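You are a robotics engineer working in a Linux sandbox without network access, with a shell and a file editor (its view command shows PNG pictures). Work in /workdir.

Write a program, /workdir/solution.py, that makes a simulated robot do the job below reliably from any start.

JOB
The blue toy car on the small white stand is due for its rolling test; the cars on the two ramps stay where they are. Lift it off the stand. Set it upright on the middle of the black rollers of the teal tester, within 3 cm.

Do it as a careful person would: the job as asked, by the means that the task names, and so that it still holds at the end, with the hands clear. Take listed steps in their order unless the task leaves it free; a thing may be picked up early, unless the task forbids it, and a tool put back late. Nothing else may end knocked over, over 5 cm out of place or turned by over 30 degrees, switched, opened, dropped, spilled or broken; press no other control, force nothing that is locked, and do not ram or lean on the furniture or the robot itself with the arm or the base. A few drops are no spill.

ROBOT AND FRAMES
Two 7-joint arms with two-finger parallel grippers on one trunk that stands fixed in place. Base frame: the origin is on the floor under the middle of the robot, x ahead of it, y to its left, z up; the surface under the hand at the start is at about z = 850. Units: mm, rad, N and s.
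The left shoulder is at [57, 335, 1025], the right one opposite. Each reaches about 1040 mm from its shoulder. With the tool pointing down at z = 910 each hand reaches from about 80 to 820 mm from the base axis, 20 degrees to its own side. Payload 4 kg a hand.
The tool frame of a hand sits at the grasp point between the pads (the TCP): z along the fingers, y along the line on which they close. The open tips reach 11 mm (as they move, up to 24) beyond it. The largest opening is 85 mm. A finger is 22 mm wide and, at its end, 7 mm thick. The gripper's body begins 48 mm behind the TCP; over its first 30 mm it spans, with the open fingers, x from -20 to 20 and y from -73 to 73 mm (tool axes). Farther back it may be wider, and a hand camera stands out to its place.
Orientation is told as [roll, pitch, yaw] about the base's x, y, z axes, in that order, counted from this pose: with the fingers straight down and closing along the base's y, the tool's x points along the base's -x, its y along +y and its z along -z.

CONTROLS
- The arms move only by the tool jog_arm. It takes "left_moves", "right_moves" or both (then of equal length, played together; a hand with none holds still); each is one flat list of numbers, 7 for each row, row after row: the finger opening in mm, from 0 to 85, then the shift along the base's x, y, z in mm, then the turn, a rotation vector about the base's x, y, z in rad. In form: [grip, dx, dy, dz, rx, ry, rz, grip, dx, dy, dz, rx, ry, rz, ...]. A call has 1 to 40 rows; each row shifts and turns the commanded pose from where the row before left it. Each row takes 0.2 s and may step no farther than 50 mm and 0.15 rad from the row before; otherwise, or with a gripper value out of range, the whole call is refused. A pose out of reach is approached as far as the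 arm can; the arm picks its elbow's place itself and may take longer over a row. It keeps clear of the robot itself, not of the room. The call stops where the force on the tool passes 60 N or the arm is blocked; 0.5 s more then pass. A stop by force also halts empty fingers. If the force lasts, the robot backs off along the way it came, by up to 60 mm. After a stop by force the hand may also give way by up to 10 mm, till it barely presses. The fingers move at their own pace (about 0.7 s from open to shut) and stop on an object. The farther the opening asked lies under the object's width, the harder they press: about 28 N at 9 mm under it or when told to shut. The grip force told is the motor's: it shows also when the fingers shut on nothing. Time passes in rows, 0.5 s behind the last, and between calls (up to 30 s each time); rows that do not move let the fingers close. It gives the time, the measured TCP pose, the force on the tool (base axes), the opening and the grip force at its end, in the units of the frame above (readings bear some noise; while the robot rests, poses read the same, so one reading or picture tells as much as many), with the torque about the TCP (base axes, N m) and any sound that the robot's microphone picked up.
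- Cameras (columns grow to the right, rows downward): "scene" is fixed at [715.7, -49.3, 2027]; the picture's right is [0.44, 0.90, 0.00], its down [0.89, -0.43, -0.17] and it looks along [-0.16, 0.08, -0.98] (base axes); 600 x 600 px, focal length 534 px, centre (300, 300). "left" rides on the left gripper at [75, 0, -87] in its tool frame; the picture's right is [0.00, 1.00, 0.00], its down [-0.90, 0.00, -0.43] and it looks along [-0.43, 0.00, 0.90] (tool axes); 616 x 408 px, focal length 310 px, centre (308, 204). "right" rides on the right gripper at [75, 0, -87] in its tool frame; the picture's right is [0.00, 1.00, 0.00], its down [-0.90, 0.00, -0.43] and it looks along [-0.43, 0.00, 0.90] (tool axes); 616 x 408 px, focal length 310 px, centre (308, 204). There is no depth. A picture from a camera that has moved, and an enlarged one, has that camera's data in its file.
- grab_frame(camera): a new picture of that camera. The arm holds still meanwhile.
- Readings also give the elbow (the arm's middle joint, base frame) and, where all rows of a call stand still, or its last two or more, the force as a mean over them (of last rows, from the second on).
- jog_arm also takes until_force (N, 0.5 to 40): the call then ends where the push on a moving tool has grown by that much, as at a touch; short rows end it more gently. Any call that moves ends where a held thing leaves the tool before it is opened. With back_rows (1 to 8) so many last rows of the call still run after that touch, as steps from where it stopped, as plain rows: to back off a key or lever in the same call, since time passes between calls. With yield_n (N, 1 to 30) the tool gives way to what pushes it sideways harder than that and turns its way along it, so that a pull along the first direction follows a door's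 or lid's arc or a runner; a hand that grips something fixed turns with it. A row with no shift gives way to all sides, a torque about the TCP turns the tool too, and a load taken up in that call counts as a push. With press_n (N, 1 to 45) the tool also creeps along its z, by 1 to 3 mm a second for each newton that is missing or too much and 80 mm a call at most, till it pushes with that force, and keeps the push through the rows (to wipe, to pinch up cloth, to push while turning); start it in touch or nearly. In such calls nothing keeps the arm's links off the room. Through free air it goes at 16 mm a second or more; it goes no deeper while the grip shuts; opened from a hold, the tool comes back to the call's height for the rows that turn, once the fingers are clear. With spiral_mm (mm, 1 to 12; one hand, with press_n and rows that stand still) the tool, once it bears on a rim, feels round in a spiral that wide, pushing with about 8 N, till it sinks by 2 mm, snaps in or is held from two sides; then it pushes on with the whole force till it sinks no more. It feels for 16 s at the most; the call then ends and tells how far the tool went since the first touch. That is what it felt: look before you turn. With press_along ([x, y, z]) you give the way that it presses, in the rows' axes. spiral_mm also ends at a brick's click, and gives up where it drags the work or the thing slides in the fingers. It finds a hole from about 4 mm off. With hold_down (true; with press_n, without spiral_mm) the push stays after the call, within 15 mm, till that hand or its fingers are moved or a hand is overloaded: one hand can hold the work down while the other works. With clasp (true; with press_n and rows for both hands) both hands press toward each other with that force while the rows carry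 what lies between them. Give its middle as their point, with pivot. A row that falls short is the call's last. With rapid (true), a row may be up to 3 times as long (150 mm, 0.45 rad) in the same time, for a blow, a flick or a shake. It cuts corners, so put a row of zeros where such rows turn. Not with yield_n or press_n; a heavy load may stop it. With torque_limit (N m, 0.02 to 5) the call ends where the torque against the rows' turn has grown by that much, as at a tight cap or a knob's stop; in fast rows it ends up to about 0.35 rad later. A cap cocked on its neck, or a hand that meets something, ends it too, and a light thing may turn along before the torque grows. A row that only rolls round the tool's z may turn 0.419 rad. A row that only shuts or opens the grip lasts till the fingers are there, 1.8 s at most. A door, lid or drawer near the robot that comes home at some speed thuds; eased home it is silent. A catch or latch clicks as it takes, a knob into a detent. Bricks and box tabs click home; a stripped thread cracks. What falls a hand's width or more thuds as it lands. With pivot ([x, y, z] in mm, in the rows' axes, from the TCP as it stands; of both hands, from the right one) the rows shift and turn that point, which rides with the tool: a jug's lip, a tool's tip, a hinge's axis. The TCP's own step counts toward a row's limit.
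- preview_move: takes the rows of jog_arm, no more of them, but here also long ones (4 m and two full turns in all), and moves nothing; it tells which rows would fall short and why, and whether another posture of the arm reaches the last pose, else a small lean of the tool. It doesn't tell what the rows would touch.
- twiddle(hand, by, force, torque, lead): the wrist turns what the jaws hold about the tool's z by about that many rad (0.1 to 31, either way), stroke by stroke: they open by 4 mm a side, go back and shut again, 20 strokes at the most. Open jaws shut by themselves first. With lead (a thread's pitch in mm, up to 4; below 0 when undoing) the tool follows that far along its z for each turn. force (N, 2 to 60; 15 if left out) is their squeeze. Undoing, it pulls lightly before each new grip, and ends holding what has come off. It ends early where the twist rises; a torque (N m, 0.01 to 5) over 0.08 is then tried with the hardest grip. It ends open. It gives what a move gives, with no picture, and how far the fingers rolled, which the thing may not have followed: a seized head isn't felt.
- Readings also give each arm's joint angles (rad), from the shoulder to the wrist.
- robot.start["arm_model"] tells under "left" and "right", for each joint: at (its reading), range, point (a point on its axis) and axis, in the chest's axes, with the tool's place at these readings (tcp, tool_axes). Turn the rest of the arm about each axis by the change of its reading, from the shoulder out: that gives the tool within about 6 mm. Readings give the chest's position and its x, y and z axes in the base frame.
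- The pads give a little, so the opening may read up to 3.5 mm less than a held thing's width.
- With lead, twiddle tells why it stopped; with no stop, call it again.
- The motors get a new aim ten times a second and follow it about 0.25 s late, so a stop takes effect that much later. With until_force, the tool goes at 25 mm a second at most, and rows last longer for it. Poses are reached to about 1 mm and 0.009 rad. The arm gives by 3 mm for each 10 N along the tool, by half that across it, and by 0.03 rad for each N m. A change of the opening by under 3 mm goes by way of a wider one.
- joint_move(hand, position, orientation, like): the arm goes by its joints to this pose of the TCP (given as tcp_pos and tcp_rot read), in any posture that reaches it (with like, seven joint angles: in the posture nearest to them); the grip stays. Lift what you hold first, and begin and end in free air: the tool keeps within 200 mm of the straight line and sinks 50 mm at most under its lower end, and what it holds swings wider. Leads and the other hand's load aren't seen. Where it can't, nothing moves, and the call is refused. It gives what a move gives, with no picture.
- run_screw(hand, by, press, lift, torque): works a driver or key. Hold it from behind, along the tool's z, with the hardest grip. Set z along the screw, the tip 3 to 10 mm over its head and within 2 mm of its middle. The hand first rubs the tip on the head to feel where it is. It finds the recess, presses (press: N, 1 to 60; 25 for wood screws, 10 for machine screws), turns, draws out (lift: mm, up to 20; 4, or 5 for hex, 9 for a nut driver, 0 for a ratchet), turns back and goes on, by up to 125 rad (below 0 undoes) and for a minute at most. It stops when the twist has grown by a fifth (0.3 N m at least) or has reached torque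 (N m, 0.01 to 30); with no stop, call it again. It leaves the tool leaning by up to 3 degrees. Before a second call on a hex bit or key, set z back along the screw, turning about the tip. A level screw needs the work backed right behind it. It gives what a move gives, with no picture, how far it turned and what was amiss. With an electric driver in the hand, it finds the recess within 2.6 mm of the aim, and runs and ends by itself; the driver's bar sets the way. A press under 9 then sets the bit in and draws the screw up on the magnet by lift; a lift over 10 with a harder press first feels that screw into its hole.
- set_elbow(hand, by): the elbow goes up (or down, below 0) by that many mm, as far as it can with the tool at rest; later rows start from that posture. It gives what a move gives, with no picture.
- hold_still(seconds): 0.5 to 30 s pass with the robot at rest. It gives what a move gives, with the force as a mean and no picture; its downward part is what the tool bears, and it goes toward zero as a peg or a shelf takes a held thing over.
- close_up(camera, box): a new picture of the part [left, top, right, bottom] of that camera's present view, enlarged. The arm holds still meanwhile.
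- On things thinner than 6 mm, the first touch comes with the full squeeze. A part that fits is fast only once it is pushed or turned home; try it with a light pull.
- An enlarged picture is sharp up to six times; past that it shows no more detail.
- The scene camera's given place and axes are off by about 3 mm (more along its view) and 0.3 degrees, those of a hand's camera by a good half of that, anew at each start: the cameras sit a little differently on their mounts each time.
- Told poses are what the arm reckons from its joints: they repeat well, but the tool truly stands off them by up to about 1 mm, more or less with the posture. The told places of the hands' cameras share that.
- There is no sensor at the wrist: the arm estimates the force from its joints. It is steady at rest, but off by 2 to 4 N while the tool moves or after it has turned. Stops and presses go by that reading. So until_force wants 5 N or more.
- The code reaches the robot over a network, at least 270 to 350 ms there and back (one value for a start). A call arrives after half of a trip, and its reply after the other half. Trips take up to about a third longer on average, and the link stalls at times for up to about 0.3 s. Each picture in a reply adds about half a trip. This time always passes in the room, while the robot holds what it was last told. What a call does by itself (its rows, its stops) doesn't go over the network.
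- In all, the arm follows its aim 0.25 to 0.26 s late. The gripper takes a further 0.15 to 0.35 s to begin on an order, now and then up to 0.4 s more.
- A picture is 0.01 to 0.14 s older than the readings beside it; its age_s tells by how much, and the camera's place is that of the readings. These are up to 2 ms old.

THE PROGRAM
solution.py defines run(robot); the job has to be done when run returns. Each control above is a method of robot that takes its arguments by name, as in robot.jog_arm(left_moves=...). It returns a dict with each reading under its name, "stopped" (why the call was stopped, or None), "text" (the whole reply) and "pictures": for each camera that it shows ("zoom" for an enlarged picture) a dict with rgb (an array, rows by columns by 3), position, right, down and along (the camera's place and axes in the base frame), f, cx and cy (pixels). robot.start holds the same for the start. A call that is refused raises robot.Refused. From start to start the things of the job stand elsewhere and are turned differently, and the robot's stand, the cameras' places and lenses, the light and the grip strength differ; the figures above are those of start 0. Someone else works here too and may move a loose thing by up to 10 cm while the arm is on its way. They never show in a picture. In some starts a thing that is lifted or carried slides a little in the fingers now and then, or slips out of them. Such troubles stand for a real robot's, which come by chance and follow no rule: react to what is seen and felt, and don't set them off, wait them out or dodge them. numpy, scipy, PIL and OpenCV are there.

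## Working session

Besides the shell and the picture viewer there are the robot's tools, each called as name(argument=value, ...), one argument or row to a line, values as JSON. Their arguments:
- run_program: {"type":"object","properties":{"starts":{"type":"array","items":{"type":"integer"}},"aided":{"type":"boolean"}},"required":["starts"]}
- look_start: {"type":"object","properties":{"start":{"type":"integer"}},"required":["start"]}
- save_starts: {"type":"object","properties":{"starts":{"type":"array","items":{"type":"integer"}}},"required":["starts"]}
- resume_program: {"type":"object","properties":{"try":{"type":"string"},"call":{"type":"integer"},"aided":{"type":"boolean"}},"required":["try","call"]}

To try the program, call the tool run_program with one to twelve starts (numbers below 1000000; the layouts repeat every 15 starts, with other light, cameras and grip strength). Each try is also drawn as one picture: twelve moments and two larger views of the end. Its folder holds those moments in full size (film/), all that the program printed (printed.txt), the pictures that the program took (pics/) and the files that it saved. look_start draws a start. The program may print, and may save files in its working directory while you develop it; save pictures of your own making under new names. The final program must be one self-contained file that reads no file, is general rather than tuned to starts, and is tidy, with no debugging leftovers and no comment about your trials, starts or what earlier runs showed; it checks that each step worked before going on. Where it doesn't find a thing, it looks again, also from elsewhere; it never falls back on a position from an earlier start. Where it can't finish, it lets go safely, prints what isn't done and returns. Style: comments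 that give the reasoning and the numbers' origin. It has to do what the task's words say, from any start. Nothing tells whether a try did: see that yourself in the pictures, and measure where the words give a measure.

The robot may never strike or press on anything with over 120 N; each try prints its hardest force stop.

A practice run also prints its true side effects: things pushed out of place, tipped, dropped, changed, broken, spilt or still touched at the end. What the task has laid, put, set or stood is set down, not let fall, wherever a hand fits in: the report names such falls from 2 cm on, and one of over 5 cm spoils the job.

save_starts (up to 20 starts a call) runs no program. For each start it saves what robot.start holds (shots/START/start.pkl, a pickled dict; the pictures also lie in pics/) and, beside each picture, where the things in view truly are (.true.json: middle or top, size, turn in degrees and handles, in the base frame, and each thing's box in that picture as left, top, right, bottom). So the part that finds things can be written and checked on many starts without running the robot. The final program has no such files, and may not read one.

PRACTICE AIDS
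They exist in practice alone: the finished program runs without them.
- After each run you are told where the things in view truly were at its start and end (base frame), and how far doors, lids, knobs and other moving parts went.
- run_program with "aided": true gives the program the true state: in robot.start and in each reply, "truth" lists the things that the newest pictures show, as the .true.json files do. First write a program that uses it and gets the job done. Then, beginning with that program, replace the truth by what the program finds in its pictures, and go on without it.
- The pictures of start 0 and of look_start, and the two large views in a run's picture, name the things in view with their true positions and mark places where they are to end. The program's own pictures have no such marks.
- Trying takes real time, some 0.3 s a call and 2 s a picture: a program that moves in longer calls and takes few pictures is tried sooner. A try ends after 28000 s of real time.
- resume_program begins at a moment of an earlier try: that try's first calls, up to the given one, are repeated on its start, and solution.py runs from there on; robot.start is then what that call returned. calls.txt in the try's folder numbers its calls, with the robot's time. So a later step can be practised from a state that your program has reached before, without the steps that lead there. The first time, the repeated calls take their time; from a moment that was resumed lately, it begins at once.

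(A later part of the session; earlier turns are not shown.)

run_program(
  starts=[30,31,32,33,34,35,36,37],
)

```text
start 30: the program ran to its end; ended at 34 s after 24 calls; force stops 0; side effects: none; picture: runs/006_start30/film.png
truly, at the start (base frame, mm): toy car middle [637.0, 92.0, 915.0], turned -35.0 degrees; tester rollers top [835.0, -215.0, 899.0], turned -90.0 degrees; car roof middle [482.0, 661.0, 933.0], turned -90.0 degrees; roof screw middle [488.0, 661.0, 935.0], turned -90.0 degrees; bonnet screw middle [435.0, 662.0, 907.0], turned -90.0 degrees; car roof middle [521.0, -86.0, 853.0], turned -80.0 degrees; front left wheel middle [423.0, 625.0, 878.0], turned to 0.1 degrees (shut 0.0, open 360.0); toy car middle [469.0, 661.0, 904.0], turned -90.0 degrees; spare screw middle [589.0, -325.0, 858.0], turned -70.0 degrees; spare screw middle [580.0, -338.0, 859.0], turned -55.0 degrees; parts tray middle [582.0, -350.0, 862.0], turned -92.0 degrees; rear left wheel middle [522.0, 624.0, 894.0], turned to 0.1 degrees (shut 0.0, open 360.0); spare screw middle [594.0, -338.0, 858.0], turned 15.0 degrees; cordless screwdriver middle [685.0, -365.0, 975.0], turned -90.0 degrees; start button middle [669.0, -185.0, 887.0], slid to -0.0 (shut 0.0, open 3.0); stop button middle [669.0, -245.0, 887.0], slid to -0.0 (shut 0.0, open 3.0)
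truly, at the end (base frame, mm): toy car middle [835.0, -216.0, 934.0], turned -90.0 degrees; bonnet screw middle [802.0, -215.0, 942.0], turned -90.0 degrees; car roof middle [852.0, -216.0, 961.0], turned -90.0 degrees; roof screw middle [859.0, -216.0, 961.0], turned -90.0 degrees; front left wheel middle [786.0, -252.0, 916.0], turned to 19.2 degrees (shut 0.0, open 360.0); front right wheel middle [786.0, -178.0, 916.0], turned to 21.0 degrees (shut 0.0, open 360.0); first test roller middle [772.0, -215.0, 894.0], turned to -0.0 degrees (shut 0.0, open 360.0); second test roller middle [799.0, -215.0, 894.0], turned to 0.0 degrees (shut 0.0, open 360.0); cordless screwdriver middle [685.0, -365.0, 975.0], turned -90.0 degrees; rear right wheel middle [886.0, -179.0, 916.0], turned to 19.4 degrees (shut 0.0, open 360.0); third test roller middle [872.0, -215.0, 894.0], turned to -0.0 degrees (shut 0.0, open 360.0); start button middle [669.0, -185.0, 887.0], slid to -0.0 (shut 0.0, open 3.0); stop button middle [669.0, -245.0, 887.0], slid to -0.0 (shut 0.0, open 3.0); fourth test roller middle [899.0, -215.0, 894.0], turned to 0.0 degrees (shut 0.0, open 360.0); car roof middle [482.0, 661.0, 933.0], turned -90.0 degrees; roof screw middle [488.0, 661.0, 935.0], turned -90.0 degrees
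truly, parts that move: front left wheel turns from 0 (shut) to 360 (open) degrees: 0.1 at the start, 0.1 to 19.2 on the way, 19.2 at the end; rear left wheel turns from 0 (shut) to 360 (open) degrees: 0.1 at the start, 0.1 to 0.1 on the way, 0.1 at the end; start button slides from 0 (shut) to 3 (open) mm: -0 at the start, -0 to -0 on the way, -0 at the end; stop button slides from 0 (shut) to 3 (open) mm: -0 at the start, -0 to -0 on the way, -0 at the end; first test roller turns from 0 (shut) to 360 (open) degrees: 0 at the start, 0 to 0 on the way, -0 at the end; second test roller turns from 0 (shut) to 360 (open) degrees: 0 at the start, 0 to 0 on the way, 0 at the end; third test roller turns from 0 (shut) to 360 (open) degrees: 0 at the start, 0 to 0 on the way, -0 at the end; fourth test roller turns from 0 (shut) to 360 (open) degrees: 0 at the start, 0 to 0 on the way, 0 at the end
Done: the car stands on the rollers, 7 mm from their middle.

start 31: the program ran to its end; ended at 133 s after 90 calls; force stops 0; side effects: none; picture: runs/006_start31/film.png
truly, at the start (base frame, mm): toy car middle [587.0, 192.0, 915.0], turned -35.0 degrees; tester rollers top [785.0, -115.0, 899.0], turned -90.0 degrees; bonnet screw middle [568.0, 165.0, 923.0], turned -35.0 degrees; front right wheel middle [529.0, 173.0, 897.0], turned to 0.0 degrees (shut 0.0, open 360.0); car roof middle [597.0, 206.0, 941.0], turned -35.0 degrees; direction switch middle [616.0, -265.0, 1039.0], slid to -5.0 (shut -5.0, open 5.0); roof screw middle [601.0, 212.0, 942.0], turned -35.0 degrees; front left wheel middle [589.0, 131.0, 897.0], turned to 0.0 degrees (shut 0.0, open 360.0); rear right wheel middle [586.0, 255.0, 897.0], turned to 0.0 degrees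 (shut 0.0, open 360.0); cordless screwdriver middle [635.0, -265.0, 975.0], turned -90.0 degrees; rear left wheel middle [646.0, 213.0, 897.0], turned to 0.0 degrees (shut 0.0, open 360.0); spare screw middle [520.0, -226.0, 858.0], turned 10.0 degrees; spare screw middle [530.0, -238.0, 859.0], turned -55.0 degrees; spare screw middle [539.0, -225.0, 858.0], turned -70.0 degrees; parts tray middle [532.0, -250.0, 862.0], turned -92.0 degrees; spare screw middle [530.0, -256.0, 858.0], turned -130.0 degrees
truly, at the end (base frame, mm): toy car middle [782.0, 74.0, 885.0], turned -67.0 degrees; tester rollers top [785.0, -115.0, 899.0], turned -90.0 degrees; bonnet screw middle [751.0, 61.0, 893.0], turned -67.0 degrees; car roof middle [798.0, 80.0, 911.0], turned -67.0 degrees; roof screw middle [804.0, 83.0, 912.0], turned -67.0 degrees; front right wheel middle [722.0, 89.0, 867.0], turned to -32.2 degrees (shut 0.0, open 360.0); front left wheel middle [751.0, 21.0, 867.0], turned to 201.0 degrees (shut 0.0, open 360.0); start button middle [619.0, -85.0, 887.0], slid to -0.0 (shut 0.0, open 3.0); first test roller middle [722.0, -115.0, 894.0], turned to 0.0 degrees (shut 0.0, open 360.0); second test roller middle [749.0, -115.0, 894.0], turned to 0.0 degrees (shut 0.0, open 360.0); rear right wheel middle [815.0, 127.0, 867.0], turned to -385.8 degrees (shut 0.0, open 360.0); third test roller middle [822.0, -115.0, 894.0], turned to 0.0 degrees (shut 0.0, open 360.0); stop button middle [619.0, -145.0, 887.0], slid to -0.0 (shut 0.0, open 3.0); fourth test roller middle [849.0, -115.0, 894.0], turned to 0.0 degrees (shut 0.0, open 360.0); car roof middle [560.0, -107.0, 853.0], turned -80.0 degrees; direction switch middle [616.0, -265.0, 1039.0], slid to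 -5.0 (shut -5.0, open 5.0)
truly, parts that move: front right wheel turns from 0 (shut) to 360 (open) degrees: 0 at the start, -239.6 to 0 on the way, -32.2 at the end; direction switch slides from -5 (shut) to 5 (open) mm: -5 at the start, -5 to -5 on the way, -5 at the end; front left wheel turns from 0 (shut) to 360 (open) degrees: 0 at the start, -92.1 to 201 on the way, 201 at the end; rear right wheel turns from 0 (shut) to 360 (open) degrees: 0 at the start, -385.8 to 0 on the way, -385.8 at the end; rear left wheel turns from 0 (shut) to 360 (open) degrees: 0 at the start, -388.4 to 0 on the way, -388.4 at the end; stop button slides from 0 (shut) to 3 (open) mm: -0 at the start, -0 to -0 on the way, -0 at the end; start button slides from 0 (shut) to 3 (open) mm: -0 at the start, -0 to -0 on the way, -0 at the end; first test roller turns from 0 (shut) to 360 (open) degrees: 0 at the start, 0 to 0 on the way, 0 at the end
The car is not on the rollers yet; trying again from where it is now.
The car is not on the rollers yet; trying again from where it is now.
The car is not on the rollers yet; trying again from where it is now.
The car is not on the rollers yet; trying again from where it is now.
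The car is not on the rollers yet; trying again from where it is now.
The car is not on the rollers yet; trying again from where it is now.
Not done: the car is not set on the rollers (6 attempts failed).

start 32: the program ran to its end; ended at 34 s after 22 calls; force stops 0; side effects: none; picture: runs/006_start32/film.png
truly, at the start (base frame, mm): toy car middle [587.0, 142.0, 915.0], turned -35.0 degrees; tester rollers top [785.0, -165.0, 899.0], turned -90.0 degrees; car roof middle [597.0, 156.0, 941.0], turned -35.0 degrees; roof screw middle [601.0, 162.0, 942.0], turned -35.0 degrees; bonnet screw middle [568.0, 115.0, 923.0], turned -35.0 degrees; front right wheel middle [529.0, 123.0, 897.0], turned to 0.0 degrees (shut 0.0, open 360.0); rear right wheel middle [586.0, 205.0, 897.0], turned to 0.0 degrees (shut 0.0, open 360.0); front left wheel middle [589.0, 81.0, 897.0], turned to 0.0 degrees (shut 0.0, open 360.0); rear left wheel middle [646.0, 163.0, 897.0], turned to 0.0 degrees (shut 0.0, open 360.0); direction switch middle [615.0, -315.0, 1039.0], slid to -5.0 (shut -5.0, open 5.0); car roof middle [473.0, -36.0, 853.0], turned -80.0 degrees; cordless screwdriver middle [635.0, -315.0, 975.0], turned -90.0 degrees; start button middle [619.0, -135.0, 887.0], slid to -0.0 (shut 0.0, open 3.0); spare screw middle [539.0, -275.0, 858.0], turned -70.0 degrees; spare screw middle [530.0, -288.0, 859.0], turned -55.0 degrees; stop button middle [619.0, -195.0, 887.0], slid to -0.0 (shut 0.0, open 3.0)
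truly, at the end (base frame, mm): toy car middle [785.0, -166.0, 934.0], turned -90.0 degrees; bonnet screw middle [752.0, -166.0, 942.0], turned -90.0 degrees; car roof middle [802.0, -166.0, 961.0], turned -90.0 degrees; roof screw middle [809.0, -166.0, 961.0], turned -90.0 degrees; front left wheel middle [736.0, -202.0, 916.0], turned to 11.7 degrees (shut 0.0, open 360.0); front right wheel middle [736.0, -129.0, 916.0], turned to 11.3 degrees (shut 0.0, open 360.0); direction switch middle [615.0, -315.0, 1039.0], slid to -5.0 (shut -5.0, open 5.0); first test roller middle [722.0, -165.0, 894.0], turned to -0.0 degrees (shut 0.0, open 360.0); second test roller middle [749.0, -165.0, 894.0], turned to 0.0 degrees (shut 0.0, open 360.0); cordless screwdriver middle [635.0, -315.0, 975.0], turned -90.0 degrees; rear left wheel middle [836.0, -203.0, 916.0], turned to 11.9 degrees (shut 0.0, open 360.0); rear right wheel middle [836.0, -129.0, 916.0], turned to 10.3 degrees (shut 0.0, open 360.0); stop button middle [619.0, -195.0, 887.0], slid to -0.0 (shut 0.0, open 3.0); start button middle [619.0, -135.0, 887.0], slid to -0.0 (shut 0.0, open 3.0); third test roller middle [822.0, -165.0, 894.0], turned to -0.0 degrees (shut 0.0, open 360.0); fourth test roller middle [849.0, -165.0, 894.0], turned to 0.0 degrees (shut 0.0, open 360.0)
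truly, parts that move: front right wheel turns from 0 (shut) to 360 (open) degrees: 0 at the start, 0 to 11.3 on the way, 11.3 at the end; rear right wheel turns from 0 (shut) to 360 (open) degrees: 0 at the start, 0 to 10.3 on the way, 10.3 at the end; front left wheel turns from 0 (shut) to 360 (open) degrees: 0 at the start, 0 to 11.7 on the way, 11.7 at the end; rear left wheel turns from 0 (shut) to 360 (open) degrees: 0 at the start, 0 to 11.9 on the way, 11.9 at the end; direction switch slides from -5 (shut) to 5 (open) mm: -5 at the start, -5 to -5 on the way, -5 at the end; start button slides from 0 (shut) to 3 (open) mm: -0 at the start, -0 to -0 on the way, -0 at the end; stop button slides from 0 (shut) to 3 (open) mm: -0 at the start, -0 to -0 on the way, -0 at the end; first test roller turns from 0 (shut) to 360 (open) degrees: 0 at the start, 0 to 0 on the way, -0 at the end
Done: the car stands on the rollers, 7 mm from their middle.

start 33: the program ran to its end; ended at 34 s after 21 calls; force stops 0; side effects: none; picture: runs/006_start33/film.png
truly, at the start (base frame, mm): toy car middle [637.0, 142.0, 915.0], turned -35.0 degrees; tester rollers top [835.0, -165.0, 899.0], turned -90.0 degrees; car roof middle [482.0, 711.0, 933.0], turned -90.0 degrees; bonnet screw middle [435.0, 712.0, 907.0], turned -90.0 degrees; front left wheel middle [423.0, 675.0, 878.0], turned to 0.1 degrees (shut 0.0, open 360.0); toy car middle [469.0, 711.0, 904.0], turned -90.0 degrees; rear left wheel middle [522.0, 674.0, 894.0], turned to 0.1 degrees (shut 0.0, open 360.0); direction switch middle [665.0, -315.0, 1039.0], slid to -5.0 (shut -5.0, open 5.0); car roof middle [454.0, 849.0, 933.0], turned -91.0 degrees; front left wheel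 middle [395.0, 813.0, 878.0], turned to 0.1 degrees (shut 0.0, open 360.0); front left wheel middle [585.0, 675.0, 905.0], turned to 0.3 degrees (shut 0.0, open 360.0); roof screw middle [460.0, 849.0, 935.0], turned -91.0 degrees; bonnet screw middle [407.0, 850.0, 907.0], turned -91.0 degrees; rear left wheel middle [493.0, 812.0, 894.0], turned to 0.1 degrees (shut 0.0, open 360.0); car roof middle [644.0, 711.0, 959.0], turned -90.0 degrees; toy car middle [441.0, 849.0, 904.0], turned -91.0 degrees
truly, at the end (base frame, mm): toy car middle [835.0, -165.0, 934.0], turned -90.0 degrees; tester rollers top [835.0, -165.0, 899.0], turned -90.0 degrees; bonnet screw middle [802.0, -165.0, 942.0], turned -90.0 degrees; car roof middle [853.0, -165.0, 961.0], turned -90.0 degrees; roof screw middle [859.0, -165.0, 961.0], turned -90.0 degrees; front right wheel middle [786.0, -128.0, 916.0], turned to 12.9 degrees (shut 0.0, open 360.0); front left wheel middle [786.0, -202.0, 916.0], turned to 11.3 degrees (shut 0.0, open 360.0); first test roller middle [772.0, -165.0, 894.0], turned to -0.0 degrees (shut 0.0, open 360.0); second test roller middle [799.0, -165.0, 894.0], turned to 0.0 degrees (shut 0.0, open 360.0); cordless screwdriver middle [685.0, -315.0, 975.0], turned -90.0 degrees; rear right wheel middle [886.0, -128.0, 916.0], turned to 9.8 degrees (shut 0.0, open 360.0); start button middle [669.0, -135.0, 887.0], slid to -0.0 (shut 0.0, open 3.0); stop button middle [669.0, -195.0, 887.0], slid to -0.0 (shut 0.0, open 3.0); third test roller middle [872.0, -165.0, 894.0], turned to -0.0 degrees (shut 0.0, open 360.0); fourth test roller middle [899.0, -165.0, 894.0], turned to 0.0 degrees (shut 0.0, open 360.0); car roof middle [610.0, -67.0, 853.0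], turned -80.0 degrees
truly, parts that move: front left wheel turns from 0 (shut) to 360 (open) degrees: 0.1 at the start, 0.1 to 0.1 on the way, 0.1 at the end; rear left wheel turns from 0 (shut) to 360 (open) degrees: 0.1 at the start, 0.1 to 0.1 on the way, 0.1 at the end; direction switch slides from -5 (shut) to 5 (open) mm: -5 at the start, -5 to -5 on the way, -5 at the end; front left wheel turns from 0 (shut) to 360 (open) degrees: 0.1 at the start, 0.1 to 0.1 on the way, 0.1 at the end; front left wheel turns from 0 (shut) to 360 (open) degrees: 0.3 at the start, 0.3 to 0.3 on the way, 0.3 at the end; rear left wheel turns from 0 (shut) to 360 (open) degrees: 0.1 at the start, 0.1 to 0.1 on the way, 0.1 at the end; stop button slides from 0 (shut) to 3 (open) mm: -0 at the start, -0 to -0 on the way, -0 at the end; start button slides from 0 (shut) to 3 (open) mm: -0 at the start, -0 to -0 on the way, -0 at the end
Done: the car stands on the rollers, 4 mm from their middle.

start 34: the program ran to its end; ended at 32 s after 19 calls; force stops 0; side effects: none; picture: runs/006_start34/film.png
truly, at the start (base frame, mm): toy car middle [637.0, 192.0, 915.0], turned -35.0 degrees; tester rollers top [835.0, -115.0, 899.0], turned -90.0 degrees; spare screw middle [570.0, -226.0, 858.0], turned 10.0 degrees; spare screw middle [580.0, -238.0, 859.0], turned -55.0 degrees; spare screw middle [589.0, -225.0, 858.0], turned -70.0 degrees; parts tray middle [582.0, -250.0, 862.0], turned -92.0 degrees; spare screw middle [580.0, -256.0, 858.0], turned -130.0 degrees; cordless screwdriver middle [685.0, -265.0, 975.0], turned -90.0 degrees; spare screw middle [594.0, -238.0, 858.0], turned 15.0 degrees; car roof middle [451.0, 15.0, 853.0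], turned -80.0 degrees; stop button middle [669.0, -145.0, 887.0], slid to -0.0 (shut 0.0, open 3.0); start button middle [669.0, -85.0, 887.0], slid to -0.0 (shut 0.0, open 3.0); spare wheel middle [608.0, -365.0, 860.0], turned -82.0 degrees; car roof middle [482.0, 761.0, 933.0], turned -90.0 degrees; bonnet screw middle [435.0, 762.0, 907.0], turned -90.0 degrees; front left wheel middle [423.0, 725.0, 878.0], turned to 0.1 degrees (shut 0.0, open 360.0)
truly, at the end (base frame, mm): toy car middle [835.0, -116.0, 934.0], turned -90.0 degrees; bonnet screw middle [802.0, -116.0, 942.0], turned -90.0 degrees; car roof middle [852.0, -116.0, 961.0], turned -90.0 degrees; roof screw middle [859.0, -116.0, 961.0], turned -90.0 degrees; front right wheel middle [786.0, -79.0, 916.0], turned to 7.9 degrees (shut 0.0, open 360.0); front left wheel middle [786.0, -152.0, 916.0], turned to 14.2 degrees (shut 0.0, open 360.0); first test roller middle [772.0, -115.0, 894.0], turned to -0.0 degrees (shut 0.0, open 360.0); cordless screwdriver middle [685.0, -265.0, 975.0], turned -90.0 degrees; second test roller middle [799.0, -115.0, 894.0], turned to 0.0 degrees (shut 0.0, open 360.0); start button middle [669.0, -85.0, 887.0], slid to -0.0 (shut 0.0, open 3.0); rear right wheel middle [886.0, -79.0, 916.0], turned to 7.9 degrees (shut 0.0, open 360.0); third test roller middle [872.0, -115.0, 894.0], turned to -0.0 degrees (shut 0.0, open 360.0); fourth test roller middle [899.0, -115.0, 894.0], turned to 0.0 degrees (shut 0.0, open 360.0); parts tray middle [582.0, -250.0, 862.0], turned -92.0 degrees; charging dock cord middle [883.0, -292.0, 855.0]; roller tester cord middle [978.0, -204.0, 858.0]
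truly, parts that move: stop button slides from 0 (shut) to 3 (open) mm: -0 at the start, -0 to -0 on the way, -0 at the end; start button slides from 0 (shut) to 3 (open) mm: -0 at the start, -0 to -0 on the way, -0 at the end; front left wheel turns from 0 (shut) to 360 (open) degrees: 0.1 at the start, 0 to 14.2 on the way, 14.2 at the end; first test roller turns from 0 (shut) to 360 (open) degrees: 0 at the start, 0 to 0 on the way, -0 at the end; second test roller turns from 0 (shut) to 360 (open) degrees: 0 at the start, 0 to 0 on the way, 0 at the end; third test roller turns from 0 (shut) to 360 (open) degrees: 0 at the start, 0 to 0 on the way, -0 at the end; fourth test roller turns from 0 (shut) to 360 (open) degrees: 0 at the start, 0 to 0 on the way, 0 at the end; front right wheel turns from 0 (shut) to 360 (open) degrees: 0 at the start, 0 to 7.9 on the way, 7.9 at the end
Done: the car stands on the rollers, 4 mm from their middle.

start 35: the program ran to its end; ended at 39 s after 28 calls; force stops 0; side effects: none; picture: runs/006_start35/film.png
truly, at the start (base frame, mm): toy car middle [587.0, 142.0, 915.0], turned -35.0 degrees; tester rollers top [785.0, -165.0, 899.0], turned -90.0 degrees; direction switch middle [615.0, -315.0, 1039.0], slid to -5.0 (shut -5.0, open 5.0); car roof middle [597.0, 156.0, 941.0], turned -35.0 degrees; roof screw middle [601.0, 162.0, 942.0], turned -35.0 degrees; bonnet screw middle [568.0, 115.0, 923.0], turned -35.0 degrees; front right wheel middle [529.0, 123.0, 897.0], turned to 0.0 degrees (shut 0.0, open 360.0); cordless screwdriver middle [635.0, -315.0, 975.0], turned -90.0 degrees; spare screw middle [520.0, -276.0, 858.0], turned 10.0 degrees; spare screw middle [530.0, -288.0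, 859.0], turned -55.0 degrees; spare screw middle [539.0, -275.0, 858.0], turned -70.0 degrees; rear right wheel middle [586.0, 205.0, 897.0], turned to 0.0 degrees (shut 0.0, open 360.0); parts tray middle [532.0, -300.0, 862.0], turned -92.0 degrees; spare screw middle [530.0, -306.0, 858.0], turned -130.0 degrees; spare screw middle [544.0, -288.0, 858.0], turned 15.0 degrees; stop button middle [619.0, -195.0, 887.0], slid to -0.0 (shut 0.0, open 3.0)
truly, at the end (base frame, mm): toy car middle [785.0, -165.0, 934.0], turned -90.0 degrees; bonnet screw middle [752.0, -165.0, 942.0], turned -90.0 degrees; car roof middle [802.0, -165.0, 961.0], turned -90.0 degrees; roof screw middle [809.0, -165.0, 961.0], turned -90.0 degrees; front left wheel middle [736.0, -201.0, 916.0], turned to 14.4 degrees (shut 0.0, open 360.0); front right wheel middle [736.0, -128.0, 916.0], turned to 16.1 degrees (shut 0.0, open 360.0); first test roller middle [722.0, -165.0, 894.0], turned to -0.1 degrees (shut 0.0, open 360.0); second test roller middle [749.0, -165.0, 894.0], turned to 0.0 degrees (shut 0.0, open 360.0); cordless screwdriver middle [635.0, -315.0, 975.0], turned -90.0 degrees; rear right wheel middle [836.0, -128.0, 916.0], turned to 8.7 degrees (shut 0.0, open 360.0); stop button middle [619.0, -195.0, 887.0], slid to -0.0 (shut 0.0, open 3.0); start button middle [619.0, -135.0, 887.0], slid to -0.0 (shut 0.0, open 3.0); third test roller middle [822.0, -165.0, 894.0], turned to -0.1 degrees (shut 0.0, open 360.0); fourth test roller middle [849.0, -165.0, 894.0], turned to 0.0 degrees (shut 0.0, open 360.0); charging dock cord middle [833.0, -342.0, 855.0]; parts tray middle [532.0, -300.0, 862.0], turned -92.0 degrees
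truly, parts that move: direction switch slides from -5 (shut) to 5 (open) mm: -5 at the start, -5 to -5 on the way, -5 at the end; front right wheel turns from 0 (shut) to 360 (open) degrees: 0 at the start, 0 to 16.1 on the way, 16.1 at the end; rear right wheel turns from 0 (shut) to 360 (open) degrees: 0 at the start, -2.1 to 8.7 on the way, 8.7 at the end; stop button slides from 0 (shut) to 3 (open) mm: -0 at the start, -0 to -0 on the way, -0 at the end; start button slides from 0 (shut) to 3 (open) mm: -0 at the start, -0 to -0 on the way, -0 at the end; first test roller turns from 0 (shut) to 360 (open) degrees: 0 at the start, -0.1 to 0 on the way, -0.1 at the end; second test roller turns from 0 (shut) to 360 (open) degrees: 0 at the start, 0 to 0 on the way, 0 at the end; third test roller turns from 0 (shut) to 360 (open) degrees: 0 at the start, -0.1 to 0 on the way, -0.1 at the end
Done: the car stands on the rollers, 4 mm from their middle.

start 36: the program ran to its end; ended at 31 s after 19 calls; force stops 0; side effects: none; picture: runs/006_start36/film.png
truly, at the start (base frame, mm): toy car middle [587.0, 142.0, 915.0], turned -35.0 degrees; tester rollers top [785.0, -165.0, 899.0], turned -90.0 degrees; car roof middle [432.0, 711.0, 933.0], turned -90.0 degrees; roof screw middle [438.0, 711.0, 935.0], turned -90.0 degrees; bonnet screw middle [385.0, 712.0, 907.0], turned -90.0 degrees; front left wheel middle [373.0, 675.0, 878.0], turned to 0.1 degrees (shut 0.0, open 360.0); toy car middle [419.0, 711.0, 904.0], turned -90.0 degrees; rear left wheel middle [472.0, 674.0, 894.0], turned to 0.1 degrees (shut 0.0, open 360.0); front left wheel middle [535.0, 675.0, 905.0], turned to 0.3 degrees (shut 0.0, open 360.0);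 bonnet screw middle [547.0, 711.0, 933.0], turned -90.0 degrees; direction switch middle [615.0, -315.0, 1039.0], slid to -5.0 (shut -5.0, open 5.0); car roof middle [594.0, 711.0, 959.0], turned -90.0 degrees; car roof middle [404.0, 849.0, 933.0], turned -91.0 degrees; roof screw middle [410.0, 849.0, 935.0], turned -91.0 degrees; front left wheel middle [345.0, 813.0, 878.0], turned to 0.1 degrees (shut 0.0, open 360.0); roof screw middle [600.0, 711.0, 961.0], turned -90.0 degrees
truly, at the end (base frame, mm): toy car middle [785.0, -165.0, 934.0], turned -90.0 degrees; bonnet screw middle [752.0, -165.0, 942.0], turned -90.0 degrees; car roof middle [803.0, -165.0, 961.0], turned -90.0 degrees; roof screw middle [809.0, -165.0, 961.0], turned -90.0 degrees; front right wheel middle [736.0, -128.0, 916.0], turned to 13.6 degrees (shut 0.0, open 360.0); front left wheel middle [736.0, -202.0, 916.0], turned to 14.8 degrees (shut 0.0, open 360.0); first test roller middle [722.0, -165.0, 894.0], turned to 0.0 degrees (shut 0.0, open 360.0); second test roller middle [749.0, -165.0, 894.0], turned to -0.3 degrees (shut 0.0, open 360.0); cordless screwdriver middle [635.0, -315.0, 975.0], turned -90.0 degrees; rear right wheel middle [836.0, -128.0, 916.0], turned to 11.7 degrees (shut 0.0, open 360.0); start button middle [619.0, -135.0, 887.0], slid to -0.0 (shut 0.0, open 3.0); stop button middle [619.0, -195.0, 887.0], slid to -0.0 (shut 0.0, open 3.0); third test roller middle [822.0, -165.0, 894.0], turned to -0.0 degrees (shut 0.0, open 360.0); fourth test roller middle [849.0, -165.0, 894.0], turned to 0.0 degrees (shut 0.0, open 360.0); car roof middle [432.0, 711.0, 933.0], turned -90.0 degrees; roof screw middle [438.0, 711.0, 935.0], turned -90.0 degrees
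truly, parts that move: front left wheel turns from 0 (shut) to 360 (open) degrees: 0.1 at the start, 0.1 to 0.1 on the way, 0.1 at the end; rear left wheel turns from 0 (shut) to 360 (open) degrees: 0.1 at the start, 0.1 to 0.1 on the way, 0.1 at the end; front left wheel turns from 0 (shut) to 360 (open) degrees: 0.3 at the start, 0.3 to 0.3 on the way, 0.3 at the end; direction switch slides from -5 (shut) to 5 (open) mm: -5 at the start, -5 to -5 on the way, -5 at the end; front left wheel turns from 0 (shut) to 360 (open) degrees: 0.1 at the start, 0.1 to 0.1 on the way, 0.1 at the end; stop button slides from 0 (shut) to 3 (open) mm: -0 at the start, -0 to -0 on the way, -0 at the end; start button slides from 0 (shut) to 3 (open) mm: -0 at the start, -0 to -0 on the way, -0 at the end; first test roller turns from 0 (shut) to 360 (open) degrees: 0 at the start, 0 to 0 on the way, 0 at the end
Done: the car stands on the rollers, 5 mm from their middle.

start 37: the program ran to its end; ended at 39 s after 26 calls; force stops 0; side effects: none; picture: runs/006_start37/film.png
truly, at the start (base frame, mm): toy car middle [637.0, 192.0, 915.0], turned -35.0 degrees; tester rollers top [835.0, -115.0, 899.0], turned -90.0 degrees; direction switch middle [665.0, -265.0, 1039.0], slid to -5.0 (shut -5.0, open 5.0); front right wheel middle [579.0, 173.0, 897.0], turned to 0.0 degrees (shut 0.0, open 360.0); bonnet screw middle [618.0, 165.0, 923.0], turned -35.0 degrees; car roof middle [647.0, 206.0, 941.0], turned -35.0 degrees; roof screw middle [651.0, 212.0, 942.0], turned -35.0 degrees; cordless screwdriver middle [685.0, -265.0, 975.0], turned -90.0 degrees; spare screw middle [580.0, -238.0, 859.0], turned -55.0 degrees; spare screw middle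 [580.0, -256.0, 858.0], turned -130.0 degrees; spare screw middle [589.0, -225.0, 858.0], turned -70.0 degrees; parts tray middle [582.0, -250.0, 862.0], turned -92.0 degrees; spare screw middle [594.0, -238.0, 858.0], turned 15.0 degrees; rear right wheel middle [636.0, 255.0, 897.0], turned to 0.0 degrees (shut 0.0, open 360.0); front left wheel middle [639.0, 131.0, 897.0], turned to 0.0 degrees (shut 0.0, open 360.0); stop button middle [669.0, -145.0, 887.0], slid to -0.0 (shut 0.0, open 3.0)
truly, at the end (base frame, mm): toy car middle [835.0, -115.0, 934.0], turned -90.0 degrees; bonnet screw middle [802.0, -115.0, 942.0], turned -90.0 degrees; car roof middle [852.0, -115.0, 961.0], turned -90.0 degrees; roof screw middle [859.0, -115.0, 961.0], turned -90.0 degrees; front left wheel middle [786.0, -151.0, 916.0], turned to 12.4 degrees (shut 0.0, open 360.0); front right wheel middle [786.0, -78.0, 916.0], turned to 13.7 degrees (shut 0.0, open 360.0); direction switch middle [665.0, -265.0, 1039.0], slid to -5.0 (shut -5.0, open 5.0); first test roller middle [772.0, -115.0, 894.0], turned to -0.0 degrees (shut 0.0, open 360.0); cordless screwdriver middle [685.0, -265.0, 975.0], turned -90.0 degrees; second test roller middle [799.0, -115.0, 894.0], turned to 0.0 degrees (shut 0.0, open 360.0); rear right wheel middle [886.0, -79.0, 916.0], turned to 6.7 degrees (shut 0.0, open 360.0); stop button middle [669.0, -145.0, 887.0], slid to -0.0 (shut 0.0, open 3.0); start button middle [669.0, -85.0, 887.0], slid to -0.0 (shut 0.0, open 3.0); third test roller middle [872.0, -115.0, 894.0], turned to -0.0 degrees (shut 0.0, open 360.0); fourth test roller middle [899.0, -115.0, 894.0], turned to 0.0 degrees (shut 0.0, open 360.0); car roof middle [610.0, -67.0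, 853.0], turned -80.0 degrees
truly, parts that move: direction switch slides from -5 (shut) to 5 (open) mm: -5 at the start, -5 to -5 on the way, -5 at the end; front right wheel turns from 0 (shut) to 360 (open) degrees: 0 at the start, 0 to 13.7 on the way, 13.7 at the end; rear right wheel turns from 0 (shut) to 360 (open) degrees: 0 at the start, -4.2 to 6.7 on the way, 6.7 at the end; front left wheel turns from 0 (shut) to 360 (open) degrees: 0 at the start, 0 to 12.4 on the way, 12.4 at the end; stop button slides from 0 (shut) to 3 (open) mm: -0 at the start, -0 to -0 on the way, -0 at the end; start button slides from 0 (shut) to 3 (open) mm: -0 at the start, -0 to -0 on the way, -0 at the end; first test roller turns from 0 (shut) to 360 (open) degrees: 0 at the start, 0 to 0 on the way, -0 at the end; second test roller turns from 0 (shut) to 360 (open) degrees: 0 at the start, 0 to 0 on the way, 0 at the end
Done: the car stands on the rollers, 4 mm from their middle.
```

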